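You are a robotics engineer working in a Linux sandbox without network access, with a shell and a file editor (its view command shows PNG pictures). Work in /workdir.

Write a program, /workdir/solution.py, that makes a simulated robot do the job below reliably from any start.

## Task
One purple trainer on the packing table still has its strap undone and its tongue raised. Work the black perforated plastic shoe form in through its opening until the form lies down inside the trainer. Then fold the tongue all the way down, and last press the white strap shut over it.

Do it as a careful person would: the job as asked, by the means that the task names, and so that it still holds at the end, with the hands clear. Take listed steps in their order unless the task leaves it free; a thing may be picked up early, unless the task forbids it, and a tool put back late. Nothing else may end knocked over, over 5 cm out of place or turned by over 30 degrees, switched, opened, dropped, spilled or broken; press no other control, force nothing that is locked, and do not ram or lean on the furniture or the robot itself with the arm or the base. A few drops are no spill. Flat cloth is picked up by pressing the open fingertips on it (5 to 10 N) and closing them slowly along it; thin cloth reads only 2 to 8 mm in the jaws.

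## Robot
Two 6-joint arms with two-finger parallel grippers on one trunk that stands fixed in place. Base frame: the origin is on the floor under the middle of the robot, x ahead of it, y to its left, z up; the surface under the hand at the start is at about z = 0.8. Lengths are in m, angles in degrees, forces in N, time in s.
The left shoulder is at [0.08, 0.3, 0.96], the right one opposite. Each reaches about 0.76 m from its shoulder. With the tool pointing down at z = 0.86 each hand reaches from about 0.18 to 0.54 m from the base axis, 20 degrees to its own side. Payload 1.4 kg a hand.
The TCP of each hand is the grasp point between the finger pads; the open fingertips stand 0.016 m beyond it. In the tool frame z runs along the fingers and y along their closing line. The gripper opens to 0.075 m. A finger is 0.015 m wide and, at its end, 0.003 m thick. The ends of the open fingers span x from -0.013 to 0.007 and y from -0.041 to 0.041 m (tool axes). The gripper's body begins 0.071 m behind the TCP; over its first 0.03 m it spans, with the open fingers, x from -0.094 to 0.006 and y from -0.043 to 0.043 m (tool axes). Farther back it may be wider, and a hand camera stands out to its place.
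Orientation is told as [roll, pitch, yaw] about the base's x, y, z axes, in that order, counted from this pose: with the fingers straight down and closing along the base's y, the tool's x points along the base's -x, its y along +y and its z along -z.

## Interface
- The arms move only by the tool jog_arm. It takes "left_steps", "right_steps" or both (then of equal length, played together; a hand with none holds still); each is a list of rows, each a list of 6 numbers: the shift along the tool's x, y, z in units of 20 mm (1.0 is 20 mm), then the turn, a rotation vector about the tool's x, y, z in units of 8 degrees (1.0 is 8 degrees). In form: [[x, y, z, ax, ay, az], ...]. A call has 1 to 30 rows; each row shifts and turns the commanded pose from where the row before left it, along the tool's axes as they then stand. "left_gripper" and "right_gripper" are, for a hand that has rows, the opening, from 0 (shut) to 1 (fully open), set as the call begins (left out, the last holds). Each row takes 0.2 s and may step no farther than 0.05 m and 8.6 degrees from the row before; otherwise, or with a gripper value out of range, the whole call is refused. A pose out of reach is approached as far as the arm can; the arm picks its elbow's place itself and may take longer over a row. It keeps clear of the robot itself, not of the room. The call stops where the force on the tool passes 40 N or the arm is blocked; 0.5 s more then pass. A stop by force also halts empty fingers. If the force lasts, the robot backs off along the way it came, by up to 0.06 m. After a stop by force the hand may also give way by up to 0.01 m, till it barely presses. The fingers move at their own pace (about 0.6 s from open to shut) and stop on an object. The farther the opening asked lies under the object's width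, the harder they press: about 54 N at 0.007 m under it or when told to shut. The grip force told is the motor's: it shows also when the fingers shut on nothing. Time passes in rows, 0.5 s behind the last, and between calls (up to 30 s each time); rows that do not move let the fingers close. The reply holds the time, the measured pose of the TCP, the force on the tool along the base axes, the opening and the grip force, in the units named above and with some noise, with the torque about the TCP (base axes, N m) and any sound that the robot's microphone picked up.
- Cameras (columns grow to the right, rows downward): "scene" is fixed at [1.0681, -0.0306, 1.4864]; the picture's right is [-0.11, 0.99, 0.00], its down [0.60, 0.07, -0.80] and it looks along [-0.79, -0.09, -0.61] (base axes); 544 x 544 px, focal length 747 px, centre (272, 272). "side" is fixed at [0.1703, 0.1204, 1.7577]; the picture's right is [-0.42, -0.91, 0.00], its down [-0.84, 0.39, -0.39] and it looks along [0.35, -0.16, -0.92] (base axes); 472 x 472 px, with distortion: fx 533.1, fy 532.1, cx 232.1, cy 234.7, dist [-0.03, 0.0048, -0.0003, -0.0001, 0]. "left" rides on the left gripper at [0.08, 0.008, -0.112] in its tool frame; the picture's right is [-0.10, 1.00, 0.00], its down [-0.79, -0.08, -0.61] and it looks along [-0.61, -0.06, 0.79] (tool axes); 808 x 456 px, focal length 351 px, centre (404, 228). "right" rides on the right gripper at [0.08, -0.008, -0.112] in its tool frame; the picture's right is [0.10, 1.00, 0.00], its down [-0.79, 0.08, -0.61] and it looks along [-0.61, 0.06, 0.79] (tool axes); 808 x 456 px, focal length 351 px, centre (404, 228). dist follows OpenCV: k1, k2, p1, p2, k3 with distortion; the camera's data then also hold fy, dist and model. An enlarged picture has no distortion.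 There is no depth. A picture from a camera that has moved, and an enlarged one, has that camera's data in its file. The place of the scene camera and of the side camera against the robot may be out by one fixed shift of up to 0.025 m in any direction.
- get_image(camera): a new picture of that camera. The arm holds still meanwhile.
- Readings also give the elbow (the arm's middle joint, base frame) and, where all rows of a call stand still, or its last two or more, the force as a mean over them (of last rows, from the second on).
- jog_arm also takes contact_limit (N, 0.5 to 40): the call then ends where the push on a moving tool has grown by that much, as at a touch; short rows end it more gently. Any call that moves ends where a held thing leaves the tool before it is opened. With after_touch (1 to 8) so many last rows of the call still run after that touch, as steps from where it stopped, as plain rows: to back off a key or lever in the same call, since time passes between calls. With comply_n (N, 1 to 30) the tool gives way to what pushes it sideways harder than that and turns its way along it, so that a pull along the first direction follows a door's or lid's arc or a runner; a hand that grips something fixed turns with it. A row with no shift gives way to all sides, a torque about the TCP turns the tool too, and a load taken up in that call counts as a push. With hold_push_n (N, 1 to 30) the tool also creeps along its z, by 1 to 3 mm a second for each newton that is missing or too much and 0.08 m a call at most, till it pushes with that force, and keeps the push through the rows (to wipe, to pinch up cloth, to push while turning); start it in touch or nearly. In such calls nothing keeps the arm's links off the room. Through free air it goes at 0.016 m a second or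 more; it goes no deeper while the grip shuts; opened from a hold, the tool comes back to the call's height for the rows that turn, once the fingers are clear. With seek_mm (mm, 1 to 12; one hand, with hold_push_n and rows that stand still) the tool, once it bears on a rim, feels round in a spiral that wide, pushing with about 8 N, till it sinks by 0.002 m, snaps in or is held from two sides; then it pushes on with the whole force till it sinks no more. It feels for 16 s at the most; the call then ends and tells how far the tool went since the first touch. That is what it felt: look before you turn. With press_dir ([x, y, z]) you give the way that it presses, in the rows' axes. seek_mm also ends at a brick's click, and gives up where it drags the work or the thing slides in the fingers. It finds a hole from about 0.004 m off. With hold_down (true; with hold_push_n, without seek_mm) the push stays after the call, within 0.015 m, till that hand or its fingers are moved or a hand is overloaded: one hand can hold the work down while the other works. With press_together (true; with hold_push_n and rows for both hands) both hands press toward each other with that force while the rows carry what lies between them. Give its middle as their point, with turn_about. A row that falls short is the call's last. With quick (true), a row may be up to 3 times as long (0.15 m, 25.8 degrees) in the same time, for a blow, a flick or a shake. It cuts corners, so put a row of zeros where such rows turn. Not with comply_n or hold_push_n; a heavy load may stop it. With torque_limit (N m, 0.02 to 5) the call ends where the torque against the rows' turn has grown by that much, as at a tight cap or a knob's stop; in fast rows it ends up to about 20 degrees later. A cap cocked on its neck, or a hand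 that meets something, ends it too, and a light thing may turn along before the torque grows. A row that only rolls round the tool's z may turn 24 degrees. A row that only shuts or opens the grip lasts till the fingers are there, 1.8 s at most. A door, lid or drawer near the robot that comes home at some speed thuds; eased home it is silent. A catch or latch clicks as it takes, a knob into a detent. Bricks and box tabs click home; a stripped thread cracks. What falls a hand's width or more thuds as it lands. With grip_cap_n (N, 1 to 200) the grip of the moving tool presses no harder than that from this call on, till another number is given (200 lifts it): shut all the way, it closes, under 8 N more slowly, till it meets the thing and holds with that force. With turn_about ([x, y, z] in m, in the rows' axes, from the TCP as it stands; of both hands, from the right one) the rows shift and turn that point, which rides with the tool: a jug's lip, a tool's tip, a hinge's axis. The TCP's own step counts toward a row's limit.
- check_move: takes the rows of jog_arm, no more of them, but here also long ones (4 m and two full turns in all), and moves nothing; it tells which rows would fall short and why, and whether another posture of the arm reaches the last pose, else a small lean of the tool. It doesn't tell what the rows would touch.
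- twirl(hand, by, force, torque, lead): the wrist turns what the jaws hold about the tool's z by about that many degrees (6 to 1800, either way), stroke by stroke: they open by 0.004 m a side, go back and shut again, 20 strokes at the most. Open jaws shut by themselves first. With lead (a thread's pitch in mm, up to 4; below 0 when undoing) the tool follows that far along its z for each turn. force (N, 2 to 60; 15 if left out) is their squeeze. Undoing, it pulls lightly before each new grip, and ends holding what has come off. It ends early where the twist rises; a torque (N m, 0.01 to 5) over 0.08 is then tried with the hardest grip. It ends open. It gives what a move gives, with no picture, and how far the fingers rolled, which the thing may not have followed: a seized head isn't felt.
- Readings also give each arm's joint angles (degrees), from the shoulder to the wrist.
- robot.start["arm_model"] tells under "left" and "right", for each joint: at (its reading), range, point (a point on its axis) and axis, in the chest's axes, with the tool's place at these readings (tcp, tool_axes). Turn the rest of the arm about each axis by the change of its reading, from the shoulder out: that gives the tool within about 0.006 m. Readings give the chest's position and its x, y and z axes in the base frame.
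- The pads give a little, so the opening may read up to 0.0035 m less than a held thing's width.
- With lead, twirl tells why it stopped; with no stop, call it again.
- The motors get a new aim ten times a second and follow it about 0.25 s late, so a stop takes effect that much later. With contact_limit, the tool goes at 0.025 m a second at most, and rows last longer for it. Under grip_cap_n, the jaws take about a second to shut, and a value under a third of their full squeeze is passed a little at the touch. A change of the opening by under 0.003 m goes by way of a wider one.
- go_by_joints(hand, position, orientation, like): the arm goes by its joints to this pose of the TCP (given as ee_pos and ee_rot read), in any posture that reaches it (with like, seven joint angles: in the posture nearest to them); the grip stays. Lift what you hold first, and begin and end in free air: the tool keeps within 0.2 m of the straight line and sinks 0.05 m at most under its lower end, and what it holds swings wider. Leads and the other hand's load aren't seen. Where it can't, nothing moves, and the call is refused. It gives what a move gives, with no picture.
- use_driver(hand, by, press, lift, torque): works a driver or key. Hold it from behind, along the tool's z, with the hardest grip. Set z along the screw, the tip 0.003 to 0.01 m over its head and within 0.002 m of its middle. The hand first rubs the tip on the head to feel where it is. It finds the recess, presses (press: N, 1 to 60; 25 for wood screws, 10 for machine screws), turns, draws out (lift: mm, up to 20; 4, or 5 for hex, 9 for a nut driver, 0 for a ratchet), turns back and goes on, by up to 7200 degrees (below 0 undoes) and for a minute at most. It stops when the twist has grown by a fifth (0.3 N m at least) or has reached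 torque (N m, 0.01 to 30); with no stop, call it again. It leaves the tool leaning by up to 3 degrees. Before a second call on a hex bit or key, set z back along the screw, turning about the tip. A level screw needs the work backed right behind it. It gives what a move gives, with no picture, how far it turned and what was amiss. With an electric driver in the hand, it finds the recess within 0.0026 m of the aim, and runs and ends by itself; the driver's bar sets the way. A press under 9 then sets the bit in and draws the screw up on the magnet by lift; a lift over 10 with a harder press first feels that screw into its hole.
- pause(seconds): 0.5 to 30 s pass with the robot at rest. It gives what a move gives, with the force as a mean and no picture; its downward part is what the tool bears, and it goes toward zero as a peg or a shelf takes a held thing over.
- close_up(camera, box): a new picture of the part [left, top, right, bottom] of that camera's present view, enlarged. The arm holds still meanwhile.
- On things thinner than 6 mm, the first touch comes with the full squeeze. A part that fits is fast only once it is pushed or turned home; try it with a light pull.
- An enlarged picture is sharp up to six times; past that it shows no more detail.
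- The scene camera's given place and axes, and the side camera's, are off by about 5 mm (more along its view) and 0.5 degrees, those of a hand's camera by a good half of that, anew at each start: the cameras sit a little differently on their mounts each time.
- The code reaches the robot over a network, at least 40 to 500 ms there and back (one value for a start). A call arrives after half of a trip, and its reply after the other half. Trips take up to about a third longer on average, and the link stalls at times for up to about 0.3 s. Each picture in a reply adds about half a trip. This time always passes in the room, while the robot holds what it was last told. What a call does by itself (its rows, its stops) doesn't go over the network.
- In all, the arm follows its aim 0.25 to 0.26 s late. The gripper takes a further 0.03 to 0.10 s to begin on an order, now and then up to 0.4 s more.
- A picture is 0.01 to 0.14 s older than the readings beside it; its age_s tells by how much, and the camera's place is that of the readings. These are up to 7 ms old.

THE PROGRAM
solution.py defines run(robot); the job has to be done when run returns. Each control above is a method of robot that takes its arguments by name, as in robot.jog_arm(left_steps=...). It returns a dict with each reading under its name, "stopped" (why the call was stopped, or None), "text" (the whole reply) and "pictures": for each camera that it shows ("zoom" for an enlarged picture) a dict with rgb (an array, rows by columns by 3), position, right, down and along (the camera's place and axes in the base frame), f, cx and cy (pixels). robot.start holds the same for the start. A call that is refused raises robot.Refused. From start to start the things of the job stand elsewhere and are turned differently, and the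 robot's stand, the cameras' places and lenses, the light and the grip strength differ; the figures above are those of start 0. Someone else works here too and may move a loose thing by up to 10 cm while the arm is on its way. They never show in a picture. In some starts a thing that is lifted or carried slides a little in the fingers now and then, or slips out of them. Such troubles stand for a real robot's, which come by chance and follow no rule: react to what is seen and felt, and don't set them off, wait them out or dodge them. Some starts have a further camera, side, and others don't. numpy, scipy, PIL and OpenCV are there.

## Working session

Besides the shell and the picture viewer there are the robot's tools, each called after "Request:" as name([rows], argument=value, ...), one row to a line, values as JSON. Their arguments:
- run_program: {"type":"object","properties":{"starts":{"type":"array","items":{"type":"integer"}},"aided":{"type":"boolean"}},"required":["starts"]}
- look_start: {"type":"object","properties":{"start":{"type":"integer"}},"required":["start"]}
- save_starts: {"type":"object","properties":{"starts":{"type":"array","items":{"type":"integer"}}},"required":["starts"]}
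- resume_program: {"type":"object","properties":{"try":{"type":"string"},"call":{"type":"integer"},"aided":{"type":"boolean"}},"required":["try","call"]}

Start 0 reads:
time_s: 0.0
left_ee_pos: [0.3965, 0.2996, 0.8856]
left_ee_rot: [0.4, 0.0, -0.6]
left_contact_force: [0.1, 0.4, -0.9]
left_moment: [-0.03, 0.01, 0.0]
left_gripper_width: 0.075
left_gripper_force: 0.1
left_joint angles: [0.3, 26.7, 0.0, 93.3, 60.1, 90.4, -0.3]
left_elbow: [0.198, 0.2992, 1.196]
right_ee_pos: [0.3982, -0.3003, 0.8846]
right_ee_rot: [0.4, -0.4, 0.0]
right_contact_force: [0.3, -0.5, 1.1]
right_moment: [0.03, 0.01, 0.0]
right_gripper_width: 0.075
right_gripper_force: 0.0
right_joint angles: [-0.2, 26.7, 0.0, 93.3, 59.6, 89.6, -0.2]
right_elbow: [0.1989, -0.3009, 1.1961]
chest position: [-0.0, -0.0, 0.96]
chest axes: [[1.0, 0.0, 0.0], [0.0, 1.0, 0.0], [0.0, 0.0, 1.0]]
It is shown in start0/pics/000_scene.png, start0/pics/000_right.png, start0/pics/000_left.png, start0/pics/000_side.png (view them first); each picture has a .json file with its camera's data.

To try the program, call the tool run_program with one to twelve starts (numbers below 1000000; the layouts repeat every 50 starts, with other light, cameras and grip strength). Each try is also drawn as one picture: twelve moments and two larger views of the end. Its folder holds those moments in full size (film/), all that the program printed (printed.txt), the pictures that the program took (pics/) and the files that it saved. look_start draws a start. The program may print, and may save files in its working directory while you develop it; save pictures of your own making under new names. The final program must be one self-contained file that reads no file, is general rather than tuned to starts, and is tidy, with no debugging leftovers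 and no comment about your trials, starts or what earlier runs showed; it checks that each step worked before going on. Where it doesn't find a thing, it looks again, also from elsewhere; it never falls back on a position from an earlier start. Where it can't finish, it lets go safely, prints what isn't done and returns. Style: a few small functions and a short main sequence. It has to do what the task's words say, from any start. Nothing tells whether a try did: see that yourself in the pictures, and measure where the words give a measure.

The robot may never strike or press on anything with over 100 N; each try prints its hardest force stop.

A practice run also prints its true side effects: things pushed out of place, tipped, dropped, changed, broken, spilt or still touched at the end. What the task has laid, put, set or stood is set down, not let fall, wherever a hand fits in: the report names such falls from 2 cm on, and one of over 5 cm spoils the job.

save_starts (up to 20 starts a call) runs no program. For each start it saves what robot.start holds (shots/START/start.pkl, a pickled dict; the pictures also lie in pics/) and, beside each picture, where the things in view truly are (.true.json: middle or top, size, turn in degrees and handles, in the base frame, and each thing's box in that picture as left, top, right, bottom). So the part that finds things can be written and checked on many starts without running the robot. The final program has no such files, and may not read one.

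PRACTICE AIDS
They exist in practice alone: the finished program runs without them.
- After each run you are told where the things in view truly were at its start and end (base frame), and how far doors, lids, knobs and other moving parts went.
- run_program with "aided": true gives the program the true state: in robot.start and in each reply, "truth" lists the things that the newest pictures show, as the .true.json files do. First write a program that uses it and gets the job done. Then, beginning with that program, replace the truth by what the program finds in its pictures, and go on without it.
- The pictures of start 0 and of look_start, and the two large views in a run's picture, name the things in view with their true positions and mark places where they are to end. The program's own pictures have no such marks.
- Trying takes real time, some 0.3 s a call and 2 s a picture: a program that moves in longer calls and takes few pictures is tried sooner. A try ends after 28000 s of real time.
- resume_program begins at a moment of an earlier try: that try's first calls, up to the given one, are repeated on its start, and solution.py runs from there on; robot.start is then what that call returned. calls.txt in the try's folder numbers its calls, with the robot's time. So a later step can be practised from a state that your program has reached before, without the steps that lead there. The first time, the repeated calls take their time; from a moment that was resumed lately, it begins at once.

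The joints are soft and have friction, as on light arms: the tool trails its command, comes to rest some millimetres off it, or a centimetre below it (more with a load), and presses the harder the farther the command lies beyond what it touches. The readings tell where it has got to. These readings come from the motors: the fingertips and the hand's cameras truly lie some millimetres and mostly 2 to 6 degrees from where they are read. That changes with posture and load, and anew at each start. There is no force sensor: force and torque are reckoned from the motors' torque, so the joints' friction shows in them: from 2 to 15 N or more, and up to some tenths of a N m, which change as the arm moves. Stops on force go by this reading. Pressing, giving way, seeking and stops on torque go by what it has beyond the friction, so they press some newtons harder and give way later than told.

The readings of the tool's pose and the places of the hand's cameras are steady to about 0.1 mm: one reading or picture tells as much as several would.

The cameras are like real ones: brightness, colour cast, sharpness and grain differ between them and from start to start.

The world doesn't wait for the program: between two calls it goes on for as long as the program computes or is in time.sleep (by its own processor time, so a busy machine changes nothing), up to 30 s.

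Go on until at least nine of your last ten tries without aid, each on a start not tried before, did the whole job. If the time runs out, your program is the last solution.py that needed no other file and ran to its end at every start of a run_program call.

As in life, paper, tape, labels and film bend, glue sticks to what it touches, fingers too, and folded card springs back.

```bash
cd /workdir; ls -laR . | head -50; for f in start0/pics/*.json; do echo $f; cat $f; echo; done; nproc; python3 -c "import sys; print(sys.version)"; pip list 2>/dev/null
```

```text
.:
total 16
drwxr-xr-x  4 agent agent 4096 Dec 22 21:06 .
drwxr-xr-x 22 root  root  4096 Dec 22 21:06 ..
drwxr-xr-x  2 agent agent 4096 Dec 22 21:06 pics
drwxr-xr-x  3 agent agent 4096 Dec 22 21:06 start0

./pics:
total 8
drwxr-xr-x 2 agent agent 4096 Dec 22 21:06 .
drwxr-xr-x 4 agent agent 4096 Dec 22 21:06 ..

./start0:
total 12
drwxr-xr-x 3 agent agent 4096 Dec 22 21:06 .
drwxr-xr-x 4 agent agent 4096 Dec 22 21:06 ..
drwxr-xr-x 2 agent agent 4096 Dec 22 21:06 pics

./start0/pics:
total 1476
drwxr-xr-x 2 agent agent   4096 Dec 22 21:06 .
drwxr-xr-x 3 agent agent   4096 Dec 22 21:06 ..
-rw-r--r-- 1 agent agent    197 Jan  1  1970 000_left.json
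-rw-r--r-- 1 agent agent 417695 Jan  1  1970 000_left.png
-rw-r--r-- 1 agent agent    199 Jan  1  1970 000_right.json
-rw-r--r-- 1 agent agent 412395 Jan  1  1970 000_right.png
-rw-r--r-- 1 agent agent    198 Jan  1  1970 000_scene.json
-rw-r--r-- 1 agent agent 339135 Jan  1  1970 000_scene.png
-rw-r--r-- 1 agent agent    274 Jan  1  1970 000_side.json
-rw-r--r-- 1 agent agent 311974 Jan  1  1970 000_side.png
start0/pics/000_left.json
{"position": [0.3168, 0.308, 0.9969], "right": [0.1079, 0.9942, 0.0056], "down": [0.7859, -0.0888, 0.6119], "along": [0.6088, -0.0616, -0.7909], "f": 351.0, "cx": 404.0, "cy": 228.0, "age_s": 0.02}
start0/pics/000_right.json
{"position": [0.3172, -0.3095, 0.9965], "right": [-0.0968, 0.9953, 0.0055], "down": [0.7824, 0.0726, 0.6185], "along": [0.6152, 0.0642, -0.7857], "f": 351.0, "cx": 404.0, "cy": 228.0, "age_s": 0.028}
start0/pics/000_scene.json
{"position": [1.0681, -0.0306, 1.4864], "right": [-0.1082, 0.9941, 0.0], "down": [0.6029, 0.0656, -0.7951], "along": [-0.7904, -0.086, -0.6065], "f": 747.3, "cx": 272.0, "cy": 272.0, "age_s": 0.043}
start0/pics/000_side.json
{"position": [0.1703, 0.1204, 1.7577], "right": [-0.4213, -0.9069, 0.0], "down": [-0.8363, 0.3884, -0.387], "along": [0.351, -0.163, -0.9221], "f": 533.1, "cx": 232.1, "cy": 234.7, "fy": 532.1, "dist": [-0.03, 0.0048, -0.0003, -0.0001, 0], "model": "radial", "age_s": 0.034}
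2
3.13.15 (main, Aug  5 2026, 12:25:43) [GCC 15.3.0]
```

View /workdir/start0/pics/000_scene.png

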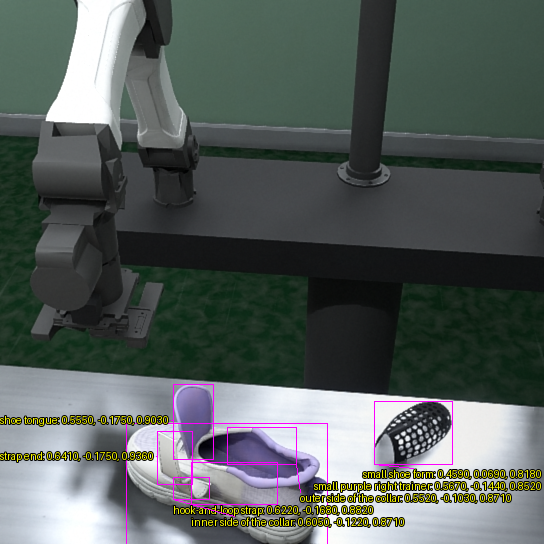

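View /workdir/start0/pics/000_side.png

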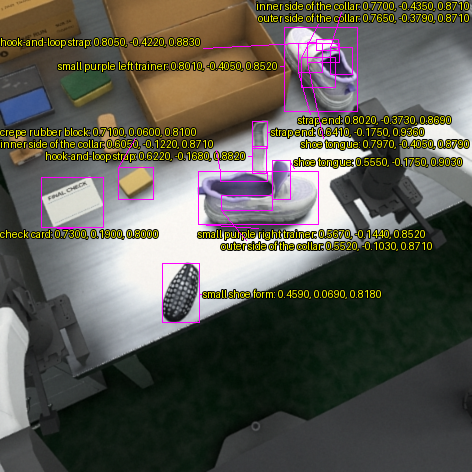

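View /workdir/start0/pics/000_left.png

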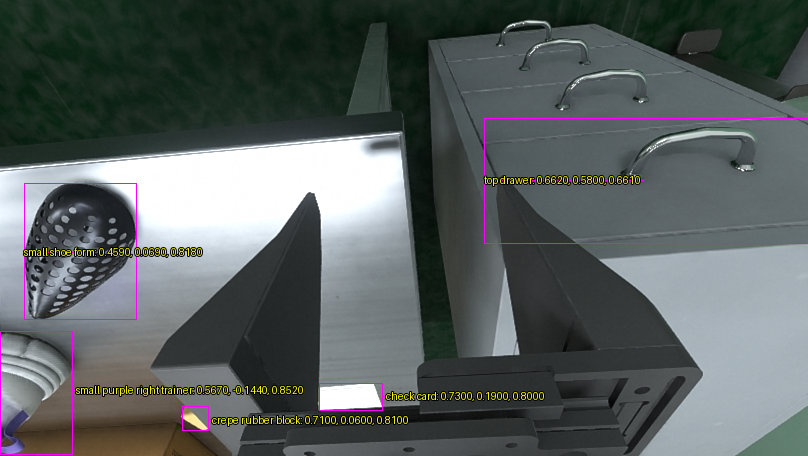

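View /workdir/start0/pics/000_right.png

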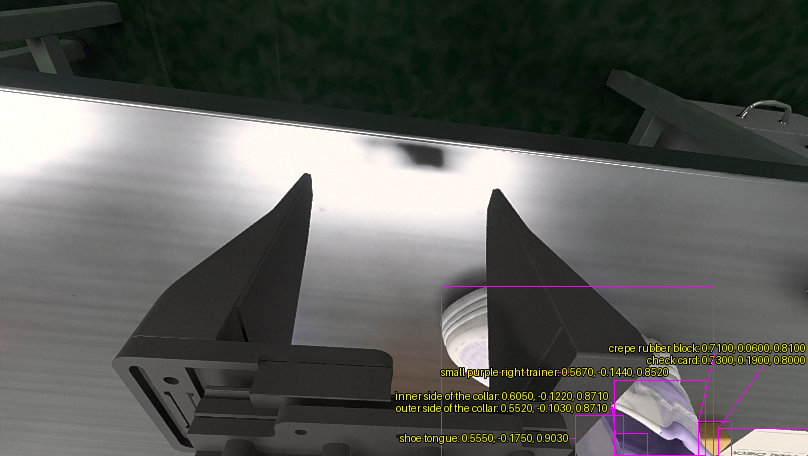

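Request:
save_starts(starts=[0,1,2,3,4,5,6,7,8,9,10,11,12,13,14,15,16,17,18,19])

```text
shots/0: start.pkl, pics/000_scene.true.json, pics/000_right.true.json, pics/000_left.true.json, pics/000_side.true.json
shots/1: start.pkl, pics/000_scene.true.json, pics/000_right.true.json, pics/000_left.true.json, pics/000_side.true.json
shots/2: start.pkl, pics/000_scene.true.json, pics/000_right.true.json, pics/000_left.true.json, pics/000_side.true.json
shots/3: start.pkl, pics/000_scene.true.json, pics/000_right.true.json, pics/000_left.true.json, pics/000_side.true.json
shots/4: start.pkl, pics/000_scene.true.json, pics/000_right.true.json, pics/000_left.true.json, pics/000_side.true.json
shots/5: start.pkl, pics/000_scene.true.json, pics/000_right.true.json, pics/000_left.true.json, pics/000_side.true.json
shots/6: start.pkl, pics/000_scene.true.json, pics/000_right.true.json, pics/000_left.true.json, pics/000_side.true.json
shots/7: start.pkl, pics/000_scene.true.json, pics/000_right.true.json, pics/000_left.true.json, pics/000_side.true.json
shots/8: start.pkl, pics/000_scene.true.json, pics/000_right.true.json, pics/000_left.true.json, pics/000_side.true.json
shots/9: start.pkl, pics/000_scene.true.json, pics/000_right.true.json, pics/000_left.true.json, pics/000_side.true.json
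shots/10: start.pkl, pics/000_scene.true.json, pics/000_right.true.json, pics/000_left.true.json, pics/000_side.true.json
shots/11: start.pkl, pics/000_scene.true.json, pics/000_right.true.json, pics/000_left.true.json, pics/000_side.true.json
shots/12: start.pkl, pics/000_scene.true.json, pics/000_right.true.json, pics/000_left.true.json, pics/000_side.true.json
shots/13: start.pkl, pics/000_scene.true.json, pics/000_right.true.json, pics/000_left.true.json, pics/000_side.true.json
shots/14: start.pkl, pics/000_scene.true.json, pics/000_right.true.json, pics/000_left.true.json, pics/000_side.true.json
shots/15: start.pkl, pics/000_scene.true.json, pics/000_right.true.json, pics/000_left.true.json, pics/000_side.true.json
shots/16: start.pkl, pics/000_scene.true.json, pics/000_right.true.json, pics/000_left.true.json, pics/000_side.true.json
shots/17: start.pkl, pics/000_scene.true.json, pics/000_right.true.json, pics/000_left.true.json, pics/000_side.true.json
shots/18: start.pkl, pics/000_scene.true.json, pics/000_right.true.json, pics/000_left.true.json, pics/000_side.true.json
shots/19: start.pkl, pics/000_scene.true.json, pics/000_right.true.json, pics/000_left.true.json, pics/000_side.true.json
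```

```bash
cd /workdir; ls -R shots | head -40; cat shots/0/pics/*side*.true.json; python3 -c "
import pickle
d=pickle.load(open('shots/0/start.pkl','rb'))
for k,v in d.items():
    if k!='pictures': print(k,v)
    else:
        for c,p in v.items(): print(c,{a:(b if a!='rgb' else b.shape) for a,b in p.items()})
"; python3 -c "
import numpy, scipy, cv2, PIL
print(numpy.__version__, scipy.__version__, cv2.__version__)
import pkgutil; print([m.name for m in pkgutil.iter_modules() if 'site-packages' in str(m.module_finder) or 'dist-packages' in str(m.module_finder)])"; free -g; which gcc g++ cc
```

```text
shots:
0
1
10
11
12
13
14
15
16
17
18
19
2
3
4
5
6
7
8
9

shots/0:
pics
start.pkl

shots/0/pics:
000_left.json
000_left.png
000_left.true.json
000_right.json
000_right.png
000_right.true.json
000_scene.json
000_scene.png
000_scene.true.json
000_side.json
000_side.png
000_side.true.json

{"time_s": 0.0, "things": [{"name": "small shoe form", "centre": [0.459, 0.069, 0.818], "size": [0.054, 0.106, 0.037], "yaw": 46.0, "tilt": 0, "foot_top_z": [0.799, 0.836], "box": [162, 263, 199, 322]}, {"name": "small purple right trainer", "centre": [0.567, -0.144, 0.852], "size": [0.085, 0.231, 0.105], "yaw": 160.0, "tilt": 0, "foot_top_z": [0.799, 0.904], "box": [198, 171, 318, 224]}, {"name": "shoe tongue", "centre": [0.555, -0.175, 0.903], "handles": [[0.552, -0.184, 0.927]], "moves": "turns", "axis": [0.94, -0.35, 0.0], "pivot": [0.556, -0.172, 0.866], "now": 75.0, "shut_open": [0.0, 75.0], "box": [272, 160, 290, 199]}, {"name": "hook-and-loop strap", "centre": [0.622, -0.168, 0.882], "handles": [[0.628, -0.17, 0.9]], "moves": "turns", "axis": [0.35, 0.94, 0.0], "pivot": [0.602, -0.16, 0.86], "now": 88.0, "shut_open": [0.0, 88.0], "box": [252, 146, 266, 173]}, {"name": "outer side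 of the collar", "centre": [0.552, -0.103, 0.871], "moves": "turns", "axis": [-0.43, -0.9, -0.09], "pivot": [0.545, -0.107, 0.856], "now": -0.0, "shut_open": [0.0, 28.0], "box": [221, 195, 272, 210]}, {"name": "inner side of the collar", "centre": [0.605, -0.122, 0.871], "moves": "turns", "axis": [0.26, 0.96, 0.09], "pivot": [0.607, -0.13, 0.856], "now": -0.0, "shut_open": [0.0, 28.0], "box": [220, 171, 267, 181]}, {"name": "strap end", "centre": [0.641, -0.175, 0.936], "moves": "turns", "axis": [0.35, 0.94, 0.0], "pivot": [0.628, -0.17, 0.908], "now": 70.4, "shut_open": [0.0, 70.0], "box": [252, 121, 267, 148]}, {"name": "check card", "centre": [0.73, 0.19, 0.8], "size": [0.105, 0.074, 0.0], "yaw": -88.0, "tilt": 0, "foot_top_z": [0.799, 0.8], "box": [41, 177, 103, 227]}, {"name": "outer side of the collar", "centre": [0.765, -0.379, 0.871], "moves": "turns", "axis": [-0.98, -0.16, 0.09], "pivot": [0.771, -0.374, 0.856], "now": -0.0, "shut_open": [0.0, 28.0], "box": [301, 57, 335, 87]}, {"name": "inner side of the collar", "centre": [0.77, -0.435, 0.871], "moves": "turns", "axis": [1.0, -0.02, -0.09], "pivot": [0.776, -0.439, 0.856], "now": -0.0, "shut_open": [0.0, 28.0], "box": [330, 47, 352, 74]}, {"name": "crepe rubber block", "centre": [0.71, 0.06, 0.81], "size": [0.06, 0.04, 0.022], "yaw": -78.0, "tilt": 0, "foot_top_z": [0.799, 0.821], "box": [118, 167, 153, 199]}, {"name": "strap end", "centre": [0.802, -0.373, 0.869], "moves": "turns", "axis": [1.0, 0.07, 0.0], "pivot": [0.804, -0.396, 0.89], "now": -0.0, "shut_open": [0.0, 70.0], "box": [298, 43, 322, 72]}, {"name": "shoe tongue", "centre": [0.797, -0.405, 0.879], "handles": [[0.776, -0.406, 0.894]], "moves": "turns", "axis": [-0.07, 1.0, 0.0], "pivot": [0.831, -0.402, 0.866], "now": -0.0, "shut_open": [0.0, 75.0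], "box": [307, 43, 339, 62]}, {"name": "small purple left trainer", "centre": [0.801, -0.405, 0.852], "size": [0.085, 0.231, 0.104], "yaw": -86.0, "tilt": 0, "foot_top_z": [0.799, 0.904], "box": [284, 27, 357, 111]}, {"name": "hook-and-loop strap", "centre": [0.805, -0.422, 0.883], "handles": [[0.804, -0.404, 0.89]], "moves": "turns", "axis": [1.0, 0.07, 0.0], "pivot": [0.807, -0.443, 0.86], "now": -0.0, "shut_open": [0.0, 88.0], "box": [316, 39, 338, 50]}, {"name": "top drawer", "centre": [0.662, 0.58, 0.661], "handles": [[0.48, 0.58, 0.687]], "moves": "slides", "axis": [-1.0, 0.0, 0.0], "now": 0.0, "shut_open": [0.0, 0.415]}]}stopped None
text time_s: 0.0
left_ee_pos: [0.3965, 0.2996, 0.8856]
left_ee_rot: [0.4, 0.0, -0.6]
left_contact_force: [0.1, 0.4, -0.9]
left_moment: [-0.03, 0.01, 0.0]
left_gripper_width: 0.075
left_gripper_force: 0.1
left_joint angles: [0.3, 26.7, 0.0, 93.3, 60.1, 90.4, -0.3]
left_elbow: [0.198, 0.2992, 1.196]
right_ee_pos: [0.3982, -0.3003, 0.8846]
right_ee_rot: [0.4, -0.4, 0.0]
right_contact_force: [0.3, -0.5, 1.1]
right_moment: [0.03, 0.01, 0.0]
right_gripper_width: 0.075
right_gripper_force: 0.0
right_joint angles: [-0.2, 26.7, 0.0, 93.3, 59.6, 89.6, -0.2]
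right_elbow: [0.1989, -0.3009, 1.1961]
chest position: [-0.0, -0.0, 0.96]
chest axes: [[1.0, 0.0, 0.0], [0.0, 1.0, 0.0], [0.0, 0.0, 1.0]]
time_s 0.0
left_ee_pos [0.3965, 0.2996, 0.8856]
left_ee_rot [0.4, 0.0, -0.6]
left_contact_force [0.1, 0.4, -0.9]
left_moment [-0.03, 0.01, 0.0]
left_gripper_width 0.075
left_gripper_force 0.1
left_joint angles [0.3, 26.7, 0.0, 93.3, 60.1, 90.4, -0.3]
left_elbow [0.198, 0.2992, 1.196]
right_ee_pos [0.3982, -0.3003, 0.8846]
right_ee_rot [0.4, -0.4, 0.0]
right_contact_force [0.3, -0.5, 1.1]
right_moment [0.03, 0.01, 0.0]
right_gripper_width 0.075
right_gripper_force 0.0
right_joint angles [-0.2, 26.7, 0.0, 93.3, 59.6, 89.6, -0.2]
right_elbow [0.1989, -0.3009, 1.1961]
chest position [-0.0, -0.0, 0.96]
chest axes [[1.0, 0.0, 0.0], [0.0, 1.0, 0.0], [0.0, 0.0, 1.0]]
scene {'position': array([ 1.0681, -0.0306,  1.4864]), 'right': array([-0.1082,  0.9941,  0.    ]), 'down': array([ 0.6029,  0.0656, -0.7951]), 'along': array([-0.7904, -0.086 , -0.6065]), 'f': 747.3, 'cx': 272.0, 'cy': 272.0, 'age_s': 0.043, 'rgb': (544, 544, 3)}
right {'position': array([ 0.3172, -0.3095,  0.9965]), 'right': array([-0.0968,  0.9953,  0.0055]), 'down': array([0.7824, 0.0726, 0.6185]), 'along': array([ 0.6152,  0.0642, -0.7857]), 'f': 351.0, 'cx': 404.0, 'cy': 228.0, 'age_s': 0.028, 'rgb': (456, 808, 3)}
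left {'position': array([0.3168, 0.308 , 0.9969]), 'right': array([0.1079, 0.9942, 0.0056]), 'down': array([ 0.7859, -0.0888,  0.6119]), 'along': array([ 0.6088, -0.0616, -0.7909]), 'f': 351.0, 'cx': 404.0, 'cy': 228.0, 'age_s': 0.02, 'rgb': (456, 808, 3)}
side {'position': array([0.1703, 0.1204, 1.7577]), 'right': array([-0.4213, -0.9069,  0.    ]), 'down': array([-0.8363,  0.3884, -0.387 ]), 'along': array([ 0.351 , -0.163 , -0.9221]), 'f': 533.1, 'cx': 232.1, 'cy': 234.7, 'fy': 532.1, 'dist': array([-0.03  ,  0.0048, -0.0003, -0.0001,  0.    ]), 'model': 'radial', 'age_s': 0.034, 'rgb': (472, 472, 3)}
arm_model {'left': {'at': [0.27, 26.65, 0.0, 93.25, 60.14, 90.36, -0.3], 'range': [[-148.0, 173.0], [-88.0, 118.0], [0.0, 0.0], [2.0, 175.0], [-88.0, 88.0], [2.0, 178.0], [-118.0, 118.0]], 'point': [[0.06, 0.3, -0.0409], [0.08, 0.2999, 0.0], [0.08, 0.2999, 0.0], [0.1984, 0.2993, 0.236], [0.4407, 0.2982, 0.1658], [0.4802, 0.298, 0.0918], [0.4406, 0.2984, 0.0565]], 'axis': [[0.0, 0.0, -1.0], [0.0047, 1.0, 0.0], [0.0, 0.0, 0.0], [0.0047, 1.0, 0.0], [0.0047, 1.0, 0.0], [1.0, -0.0047, -0.0007], [0.0007, -0.0063, 1.0]], 'slides': [False, False, False, False, False, False, False], 'tcp': [0.3965, 0.2997, -0.0744], 'tool_axes': [[-1.0, 0.01, 0.0008], [0.01, 0.9999, 0.0063], [-0.0007, 0.0063, -1.0]]}, 'right': {'at': [-0.24, 26.68, 0.0, 93.34, 59.62, 89.6, -0.23], 'range': [[-148.0, 173.0], [-88.0, 118.0], [0.0, 0.0], [2.0, 175.0], [-88.0, 88.0], [2.0, 178.0], [-118.0, 118.0]], 'point': [[0.06, -0.3, -0.0409], [0.08, -0.3001, 0.0], [0.08, -0.3001, 0.0], [0.1985, -0.3006, 0.2359], [0.4407, -0.3016, 0.1653], [0.4806, -0.3018, 0.0915], [0.4414, -0.3014, 0.056]], 'axis': [[0.0, 0.0, 1.0], [0.0043, 1.0, 0.0], [0.0, 0.0, 0.0], [0.0043, 1.0, 0.0], [0.0043, 1.0, 0.0], [-1.0, 0.0043, -0.0062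], [0.0063, 0.007, -1.0]], 'slides': [False, False, False, False, False, False, False], 'tcp': [0.3982, -0.3004, -0.0753], 'tool_axes': [[-1.0, 0.0002, -0.0063], [0.0002, 1.0, 0.007], [0.0063, 0.007, -1.0]]}}
2.3.5 1.16.1 4.12.0
['OpenGL', 'PIL', 'absl', 'etils', 'fsspec', 'glfw', 'importlib_resources', 'mujoco', 'numpy', 'scipy', 'typing_extensions', 'zipp']
               total        used        free      shared  buff/cache   available
Mem:               3           0           3           0           0           3
Swap:              0           0           0which: no gcc in (/usr/local/sbin:/usr/local/bin:/usr/sbin:/usr/bin:/sbin:/bin)
which: no g++ in (/usr/local/sbin:/usr/local/bin:/usr/sbin:/usr/bin:/sbin:/bin)
which: no cc in (/usr/local/sbin:/usr/local/bin:/usr/sbin:/usr/bin:/sbin:/bin)
```

```bash
cd /workdir; cat > summ.py <<'E'
import json,glob,pickle,sys
import numpy as np
for s in range(50):
    T={}
    for f in glob.glob(f'shots/{s}/pics/*.true.json'):
        for t in json.load(open(f))['things']:
            T[(t['name'],tuple(t['centre']))]=t
    if not T: continue
    d=pickle.load(open(f'shots/{s}/start.pkl','rb'))
    print('==',s,list(d['pictures']),d['left_ee_pos'],d['right_ee_pos'],d['chest position'],'scene',d['pictures']['scene']['position'],d['pictures']['scene']['f'],d['pictures']['scene']['rgb'].shape,d['pictures']['left']['f'])
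    for (n,c),t in sorted(T.items()):
        if 'form' in n or 'trainer' in n or 'box' in n: print('   ',n,c,t.get('size'),t.get('yaw'),t.get('tilt'),t.get('foot_top_z'))
        if ('tongue' in n or 'strap' in n) and t['now']>5: print('       ',n,c,t['pivot'],t['axis'],t['now'])
E
python3 summ.py
python3 - <<'E'
from PIL import Image
for cam in ['scene','side']:
    W=Image.new('RGB',(5*400,4*400))
    for s in range(20):
        im=Image.open(f'/workdir/shots/{s}/pics/000_{cam}.png'); im.thumbnail((400,400))
        W.paste(im,((s%5)*400,(s//5)*400))
    W.save(f'/workdir/pics/m_{cam}.png')
E
```

```text
== 0 ['scene', 'right', 'left', 'side'] [0.3965, 0.2996, 0.8856] [0.3982, -0.3003, 0.8846] [-0.0, -0.0, 0.96] scene [ 1.0681 -0.0306  1.4864] 747.3 (544, 544, 3) 351.0
        hook-and-loop strap (0.622, -0.168, 0.882) [0.602, -0.16, 0.86] [0.35, 0.94, 0.0] 88.0
        shoe tongue (0.555, -0.175, 0.903) [0.556, -0.172, 0.866] [0.94, -0.35, 0.0] 75.0
    small purple left trainer (0.801, -0.405, 0.852) [0.085, 0.231, 0.104] -86.0 0 [0.799, 0.904]
    small purple right trainer (0.567, -0.144, 0.852) [0.085, 0.231, 0.105] 160.0 0 [0.799, 0.904]
    small shoe form (0.459, 0.069, 0.818) [0.054, 0.106, 0.037] 46.0 0 [0.799, 0.836]
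        strap end (0.641, -0.175, 0.936) [0.628, -0.17, 0.908] [0.35, 0.94, 0.0] 70.4
== 1 ['scene', 'right', 'left', 'side'] [0.3969, 0.3006, 0.884] [0.3964, -0.3004, 0.8839] [0.0002, -0.0001, 0.96] scene [ 0.9119 -0.4358  1.3953] 723.5 (544, 544, 3) 351.0
        hook-and-loop strap (0.534, -0.011, 0.882) [0.526, -0.031, 0.86] [-0.94, 0.35, 0.0] 88.0
        shoe tongue (0.541, -0.078, 0.903) [0.538, -0.077, 0.866] [0.35, 0.94, 0.0] 75.0
    small purple left trainer (0.801, -0.355, 0.852) [0.085, 0.231, 0.104] -86.0 0 [0.799, 0.904]
    small purple right trainer (0.51, -0.066, 0.852) [0.085, 0.231, 0.105] -111.0 0 [0.799, 0.904]
    small shoe form (0.45, 0.177, 0.818) [0.054, 0.106, 0.037] 94.0 0 [0.799, 0.836]
        strap end (0.541, 0.008, 0.936) [0.536, -0.005, 0.908] [-0.94, 0.35, 0.0] 70.4
== 2 ['scene', 'right', 'left', 'side'] [0.396, 0.2995, 0.8876] [0.3943, -0.3028, 0.8845] [-0.0002, -0.0002, 0.96] scene [ 1.1798 -0.0986  1.4364] 747.3 (544, 544, 3) 351.0
        hook-and-loop strap (0.527, -0.182, 0.882) [0.541, -0.199, 0.86] [-0.77, -0.64, 0.0] 88.0
        shoe tongue (0.589, -0.209, 0.903) [0.587, -0.211, 0.866] [-0.64, 0.77, 0.0] 75.0
    small purple left trainer (0.801, -0.405, 0.852) [0.085, 0.231, 0.104] -86.0 0 [0.799, 0.904]
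    small purple right trainer (0.563, -0.23, 0.852) [0.085, 0.231, 0.105] -50.0 0 [0.799, 0.904]
    small shoe form (0.509, 0.006, 0.818) [0.054, 0.106, 0.037] 39.0 0 [0.799, 0.836]
        strap end (0.514, -0.167, 0.936) [0.523, -0.177, 0.908] [-0.77, -0.64, 0.0] 70.4
== 3 ['scene', 'right', 'left', 'side'] [0.3944, 0.2971, 0.8889] [0.3055, -0.3003, 0.8839] [-0.0, 0.0, 0.9601] scene [0.8477 0.42   1.5432] 579.3 (544, 544, 3) 351.0
        hook-and-loop strap (0.465, -0.276, 0.882) [0.486, -0.278, 0.86] [-0.11, -0.99, 0.0] 88.0
        shoe tongue (0.528, -0.252, 0.903) [0.528, -0.255, 0.866] [-0.99, 0.11, 0.0] 75.0
    small purple right trainer (0.524, -0.285, 0.852) [0.085, 0.231, 0.105] -6.0 0 [0.799, 0.904]
    small shoe form (0.403, 0.075, 0.818) [0.054, 0.106, 0.037] 164.0 0 [0.799, 0.836]
        strap end (0.445, -0.273, 0.936) [0.459, -0.275, 0.908] [-0.11, -0.99, 0.0] 70.4
== 4 ['scene', 'right', 'left', 'side'] [0.3978, 0.2996, 0.8855] [0.3982, -0.3031, 0.8845] [-0.0, -0.0, 0.9599] scene [ 1.111  -0.3556  1.4713] 735.4 (544, 544, 3) 351.0
        hook-and-loop strap (0.64, -0.179, 0.882) [0.64, -0.158, 0.86] [1.0, -0.02, 0.0] 88.0
        shoe tongue (0.611, -0.118, 0.903) [0.614, -0.119, 0.866] [-0.02, -1.0, 0.0] 75.0
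    small purple right trainer (0.644, -0.12, 0.852) [0.085, 0.231, 0.105] 89.0 0 [0.799, 0.904]
    small shoe form (0.606, 0.163, 0.818) [0.054, 0.106, 0.037] 63.0 0 [0.799, 0.836]
        strap end (0.639, -0.2, 0.936) [0.639, -0.185, 0.908] [1.0, -0.02, 0.0] 70.4
== 5 ['scene', 'right', 'left', 'side'] [0.3953, 0.2976, 0.8882] [0.3968, -0.3028, 0.8844] [-0.0, 0.0, 0.96] scene [1.0985 0.324  1.4811] 557.1 (544, 544, 3) 351.0
        hook-and-loop strap (0.585, -0.211, 0.882) [0.606, -0.205, 0.86] [0.28, -0.96, 0.0] 88.0
        shoe tongue (0.635, -0.165, 0.903) [0.635, -0.168, 0.866] [-0.96, -0.28, 0.0] 75.0
    small purple left trainer (0.801, -0.405, 0.852) [0.085, 0.231, 0.104] -86.0 0 [0.799, 0.904]
    small purple right trainer (0.643, -0.197, 0.852) [0.085, 0.231, 0.105] 16.0 0 [0.799, 0.904]
    small shoe form (0.6, 0.164, 0.818) [0.054, 0.106, 0.037] -109.0 0 [0.799, 0.836]
        strap end (0.566, -0.216, 0.936) [0.579, -0.212, 0.908] [0.28, -0.96, 0.0] 70.4
== 6 ['scene', 'right', 'left', 'side'] [0.3967, 0.2996, 0.8872] [0.3978, -0.3009, 0.8847] [-0.0, 0.0002, 0.9602] scene [ 0.4459 -0.4632  1.6825] 747.3 (544, 544, 3) 351.0
        hook-and-loop strap (0.555, -0.15, 0.882) [0.57, -0.166, 0.86] [-0.74, -0.67, 0.0] 88.0
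        shoe tongue (0.618, -0.174, 0.903) [0.616, -0.176, 0.866] [-0.67, 0.74, 0.0] 75.0
    small purple left trainer (0.801, -0.455, 0.852) [0.085, 0.231, 0.104] -86.0 0 [0.799, 0.904]
    small purple right trainer (0.593, -0.196, 0.852) [0.085, 0.231, 0.105] -48.0 0 [0.799, 0.904]
    small shoe form (0.583, 0.02, 0.818) [0.054, 0.106, 0.037] -81.0 0 [0.799, 0.836]
        strap end (0.542, -0.134, 0.936) [0.552, -0.145, 0.908] [-0.74, -0.67, 0.0] 70.4
== 7 ['scene', 'right', 'left', 'side'] [0.3985, 0.3002, 0.8841] [0.3974, -0.2998, 0.8842] [0.0002, -0.0001, 0.96] scene [ 0.2399 -0.4284  1.6275] 669.2 (544, 544, 3) 351.0
        hook-and-loop strap (0.393, -0.115, 0.882) [0.414, -0.11, 0.86] [0.21, -0.98, 0.0] 88.0
        shoe tongue (0.446, -0.072, 0.903) [0.446, -0.075, 0.866] [-0.98, -0.21, 0.0] 75.0
    small purple right trainer (0.452, -0.105, 0.852) [0.085, 0.231, 0.105] 12.0 0 [0.799, 0.904]
    small shoe form (0.605, 0.075, 0.818) [0.054, 0.106, 0.037] -166.0 0 [0.799, 0.836]
        strap end (0.373, -0.118, 0.936) [0.387, -0.115, 0.908] [0.21, -0.98, 0.0] 70.4
== 8 ['scene', 'right', 'left', 'side'] [0.3982, 0.2997, 0.8847] [0.3056, -0.3006, 0.884] [0.0001, 0.0001, 0.9601] scene [ 0.5997 -0.6571  1.5569] 651.9 (544, 544, 3) 351.0
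        hook-and-loop strap (0.452, -0.287, 0.882) [0.473, -0.283, 0.86] [0.17, -0.98, 0.0] 88.0
        shoe tongue (0.506, -0.246, 0.903) [0.506, -0.249, 0.866] [-0.98, -0.17, 0.0] 75.0
    small purple right trainer (0.511, -0.279, 0.852) [0.085, 0.231, 0.105] 10.0 0 [0.799, 0.904]
    small shoe form (0.555, -0.015, 0.818) [0.054, 0.106, 0.037] 7.0 0 [0.799, 0.836]
        strap end (0.432, -0.29, 0.936) [0.446, -0.287, 0.908] [0.17, -0.98, 0.0] 70.4
== 9 ['scene', 'right', 'left', 'side'] [0.3986, 0.3026, 0.886] [0.3969, -0.3026, 0.8844] [0.0001, 0.0, 0.96] scene [ 0.6641 -0.447   1.5869] 695.1 (544, 544, 3) 351.0
        hook-and-loop strap (0.528, -0.067, 0.882) [0.512, -0.082, 0.86] [-0.68, 0.73, 0.0] 88.0
        shoe tongue (0.504, -0.13, 0.903) [0.502, -0.128, 0.866] [0.73, 0.68, 0.0] 75.0
    small purple left trainer (0.801, -0.355, 0.852) [0.085, 0.231, 0.104] -86.0 0 [0.799, 0.904]
    small purple right trainer (0.482, -0.105, 0.852) [0.085, 0.231, 0.105] -137.0 0 [0.799, 0.904]
    small shoe form (0.548, 0.139, 0.818) [0.054, 0.106, 0.037] -46.0 0 [0.799, 0.836]
        strap end (0.543, -0.053, 0.936) [0.532, -0.063, 0.908] [-0.68, 0.73, 0.0] 70.4
== 10 ['scene', 'right', 'left', 'side'] [0.3967, 0.2996, 0.8854] [0.3935, -0.2997, 0.8841] [-0.0001, -0.0, 0.96] scene [1.0519 0.2208 1.4145] 747.3 (544, 544, 3) 351.0
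        hook-and-loop strap (0.485, -0.135, 0.882) [0.507, -0.139, 0.86] [-0.2, -0.98, 0.0] 88.0
        shoe tongue (0.551, -0.117, 0.903) [0.55, -0.119, 0.866] [-0.98, 0.2, 0.0] 75.0
    small purple right trainer (0.543, -0.149, 0.852) [0.085, 0.231, 0.105] -11.0 0 [0.799, 0.904]
    small shoe form (0.514, 0.036, 0.818) [0.054, 0.106, 0.037] 97.0 0 [0.799, 0.836]
        strap end (0.466, -0.13, 0.936) [0.48, -0.133, 0.908] [-0.2, -0.98, 0.0] 70.4
== 11 ['scene', 'right', 'left', 'side'] [0.3955, 0.2987, 0.8891] [0.3971, -0.3007, 0.8848] [0.0, -0.0001, 0.9599] scene [0.9452 0.1833 1.6073] 687.7 (544, 544, 3) 351.0
        hook-and-loop strap (0.568, -0.131, 0.882) [0.568, -0.152, 0.86] [-1.0, 0.01, 0.0] 88.0
        shoe tongue (0.598, -0.191, 0.903) [0.595, -0.191, 0.866] [0.01, 1.0, 0.0] 75.0
    small purple right trainer (0.565, -0.19, 0.852) [0.085, 0.231, 0.105] -90.0 0 [0.799, 0.904]
    small shoe form (0.529, 0.102, 0.818) [0.054, 0.106, 0.037] 89.0 0 [0.799, 0.836]
        strap end (0.569, -0.11, 0.936) [0.569, -0.124, 0.908] [-1.0, 0.01, 0.0] 70.4
== 12 ['scene', 'right', 'left', 'side'] [0.3928, 0.3006, 0.8926] [0.3982, -0.2996, 0.8843] [-0.0001, -0.0, 0.96] scene [ 0.9624 -0.1589  1.6749] 665.3 (544, 544, 3) 351.0
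        hook-and-loop strap (0.659, -0.222, 0.882) [0.641, -0.209, 0.86] [0.57, 0.82, 0.0] 88.0
        shoe tongue (0.592, -0.212, 0.903) [0.593, -0.21, 0.866] [0.82, -0.57, 0.0] 75.0
    small purple right trainer (0.611, -0.186, 0.852) [0.085, 0.231, 0.105] 145.0 0 [0.799, 0.904]
    small shoe form (0.563, 0.195, 0.818) [0.054, 0.106, 0.037] -129.0 0 [0.799, 0.836]
        strap end (0.675, -0.234, 0.936) [0.663, -0.226, 0.908] [0.57, 0.82, 0.0] 70.4
== 13 ['scene', 'right', 'left', 'side'] [0.3967, 0.3003, 0.8851] [0.3986, -0.2971, 0.8842] [-0.0, 0.0001, 0.96] scene [0.3787 0.5159 1.5909] 741.4 (544, 544, 3) 351.0
        hook-and-loop strap (0.554, -0.335, 0.882) [0.554, -0.314, 0.86] [1.0, 0.0, 0.0] 88.0
        shoe tongue (0.524, -0.275, 0.903) [0.527, -0.275, 0.866] [0.0, -1.0, 0.0] 75.0
    small purple left trainer (0.801, -0.455, 0.852) [0.085, 0.231, 0.104] -86.0 0 [0.799, 0.904]
    small purple right trainer (0.557, -0.276, 0.852) [0.085, 0.231, 0.105] 90.0 0 [0.799, 0.904]
    small shoe form (0.565, -0.005, 0.818) [0.054, 0.106, 0.037] 127.0 0 [0.799, 0.836]
        strap end (0.554, -0.356, 0.936) [0.554, -0.341, 0.908] [1.0, 0.0, 0.0] 70.4
== 14 ['scene', 'right', 'left', 'side'] [0.3963, 0.3018, 0.8872] [0.3974, -0.2991, 0.8845] [-0.0001, 0.0002, 0.9601] scene [-0.0212 -0.5451  1.9215] 747.3 (544, 544, 3) 351.0
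        hook-and-loop strap (0.542, -0.093, 0.882) [0.532, -0.074, 0.86] [0.88, 0.48, 0.0] 88.0
        shoe tongue (0.487, -0.054, 0.903) [0.49, -0.053, 0.866] [0.48, -0.88, 0.0] 75.0
    small purple left trainer (0.801, -0.355, 0.852) [0.085, 0.231, 0.104] -86.0 0 [0.799, 0.904]
    small purple right trainer (0.516, -0.039, 0.852) [0.085, 0.231, 0.105] 118.0 0 [0.799, 0.904]
    small shoe form (0.605, 0.258, 0.818) [0.054, 0.106, 0.037] -6.0 0 [0.799, 0.836]
        strap end (0.552, -0.111, 0.936) [0.545, -0.098, 0.908] [0.88, 0.48, 0.0] 70.4
== 15 ['scene', 'right', 'left', 'side'] [0.3962, 0.3006, 0.8867] [0.3972, -0.3008, 0.8845] [-0.0001, -0.0001, 0.9599] scene [ 1.0946 -0.1809  1.4993] 705.0 (544, 544, 3) 351.0
        hook-and-loop strap (0.561, -0.084, 0.882) [0.572, -0.103, 0.86] [-0.89, -0.46, 0.0] 88.0
        shoe tongue (0.616, -0.123, 0.903) [0.614, -0.124, 0.866] [-0.46, 0.89, 0.0] 75.0
    small purple left trainer (0.801, -0.405, 0.852) [0.085, 0.231, 0.104] -86.0 0 [0.799, 0.904]
    small purple right trainer (0.587, -0.138, 0.852) [0.085, 0.231, 0.105] -62.0 0 [0.799, 0.904]
    small shoe form (0.563, 0.056, 0.818) [0.054, 0.106, 0.037] 133.0 0 [0.799, 0.836]
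        strap end (0.552, -0.066, 0.936) [0.559, -0.078, 0.908] [-0.89, -0.46, 0.0] 70.4
== 16 ['scene', 'right', 'left', 'side'] [0.3973, 0.2989, 0.8849] [0.3079, -0.2998, 0.8846] [0.0001, 0.0001, 0.96] scene [1.0597 0.1628 1.4877] 656.8 (544, 544, 3) 351.0
        hook-and-loop strap (0.467, -0.253, 0.882) [0.479, -0.235, 0.86] [0.84, -0.55, 0.0] 88.0
        shoe tongue (0.475, -0.186, 0.903) [0.477, -0.188, 0.866] [-0.55, -0.84, 0.0] 75.0
    small purple right trainer (0.502, -0.205, 0.852) [0.085, 0.231, 0.105] 57.0 0 [0.799, 0.904]
    small shoe form (0.476, 0.079, 0.818) [0.054, 0.106, 0.037] 116.0 0 [0.799, 0.836]
        strap end (0.456, -0.27, 0.936) [0.464, -0.258, 0.908] [0.84, -0.55, 0.0] 70.4
== 17 ['scene', 'right', 'left', 'side'] [0.396, 0.3029, 0.8863] [0.3973, -0.2996, 0.8844] [0.0, 0.0, 0.9598] scene [ 0.0325 -0.2773  1.6078] 670.8 (544, 544, 3) 351.0
        hook-and-loop strap (0.613, -0.195, 0.882) [0.602, -0.176, 0.86] [0.88, 0.48, 0.0] 88.0
        shoe tongue (0.557, -0.157, 0.903) [0.56, -0.156, 0.866] [0.48, -0.88, 0.0] 75.0
    small purple left trainer (0.801, -0.405, 0.852) [0.085, 0.231, 0.104] -86.0 0 [0.799, 0.904]
    small purple right trainer (0.586, -0.142, 0.852) [0.085, 0.231, 0.105] 119.0 0 [0.799, 0.904]
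    small shoe form (0.477, 0.036, 0.818) [0.054, 0.106, 0.037] -75.0 0 [0.799, 0.836]
        strap end (0.622, -0.213, 0.936) [0.615, -0.201, 0.908] [0.88, 0.48, 0.0] 70.4
== 18 ['scene', 'right', 'left', 'side'] [0.397, 0.3, 0.8868] [0.3986, -0.3027, 0.8857] [0.0002, -0.0001, 0.9602] scene [ 0.8761 -0.4351  1.5709] 600.5 (544, 544, 3) 351.0
        hook-and-loop strap (0.515, -0.286, 0.882) [0.523, -0.266, 0.86] [0.93, -0.36, 0.0] 88.0
    shoe box (0.81, -0.21, 0.855) [0.204, 0.29, 0.112] -180.0 0 [0.799, 0.911]
        shoe tongue (0.508, -0.219, 0.903) [0.511, -0.22, 0.866] [-0.36, -0.93, 0.0] 75.0
    small purple left trainer (0.751, -0.455, 0.852) [0.085, 0.231, 0.104] -86.0 0 [0.799, 0.904]
    small purple right trainer (0.539, -0.231, 0.852) [0.085, 0.231, 0.105] 69.0 0 [0.799, 0.904]
    small shoe form (0.505, 0.146, 0.818) [0.054, 0.106, 0.037] 133.0 0 [0.799, 0.836]
        strap end (0.507, -0.305, 0.936) [0.512, -0.291, 0.908] [0.93, -0.36, 0.0] 70.4
== 19 ['scene', 'right', 'left', 'side'] [0.3978, 0.2997, 0.8857] [0.3983, -0.3033, 0.8847] [0.0001, -0.0001, 0.9601] scene [1.0576 0.2766 1.4547] 687.2 (544, 544, 3) 351.0
        hook-and-loop strap (0.589, -0.107, 0.882) [0.576, -0.089, 0.86] [0.8, 0.6, 0.0] 88.0
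        shoe tongue (0.528, -0.077, 0.903) [0.531, -0.075, 0.866] [0.6, -0.8, 0.0] 75.0
    small purple right trainer (0.555, -0.058, 0.852) [0.085, 0.231, 0.105] 127.0 0 [0.799, 0.904]
    small shoe form (0.549, 0.218, 0.818) [0.054, 0.106, 0.037] 103.0 0 [0.799, 0.836]
        strap end (0.601, -0.123, 0.936) [0.592, -0.112, 0.908] [0.8, 0.6, 0.0] 70.4
```

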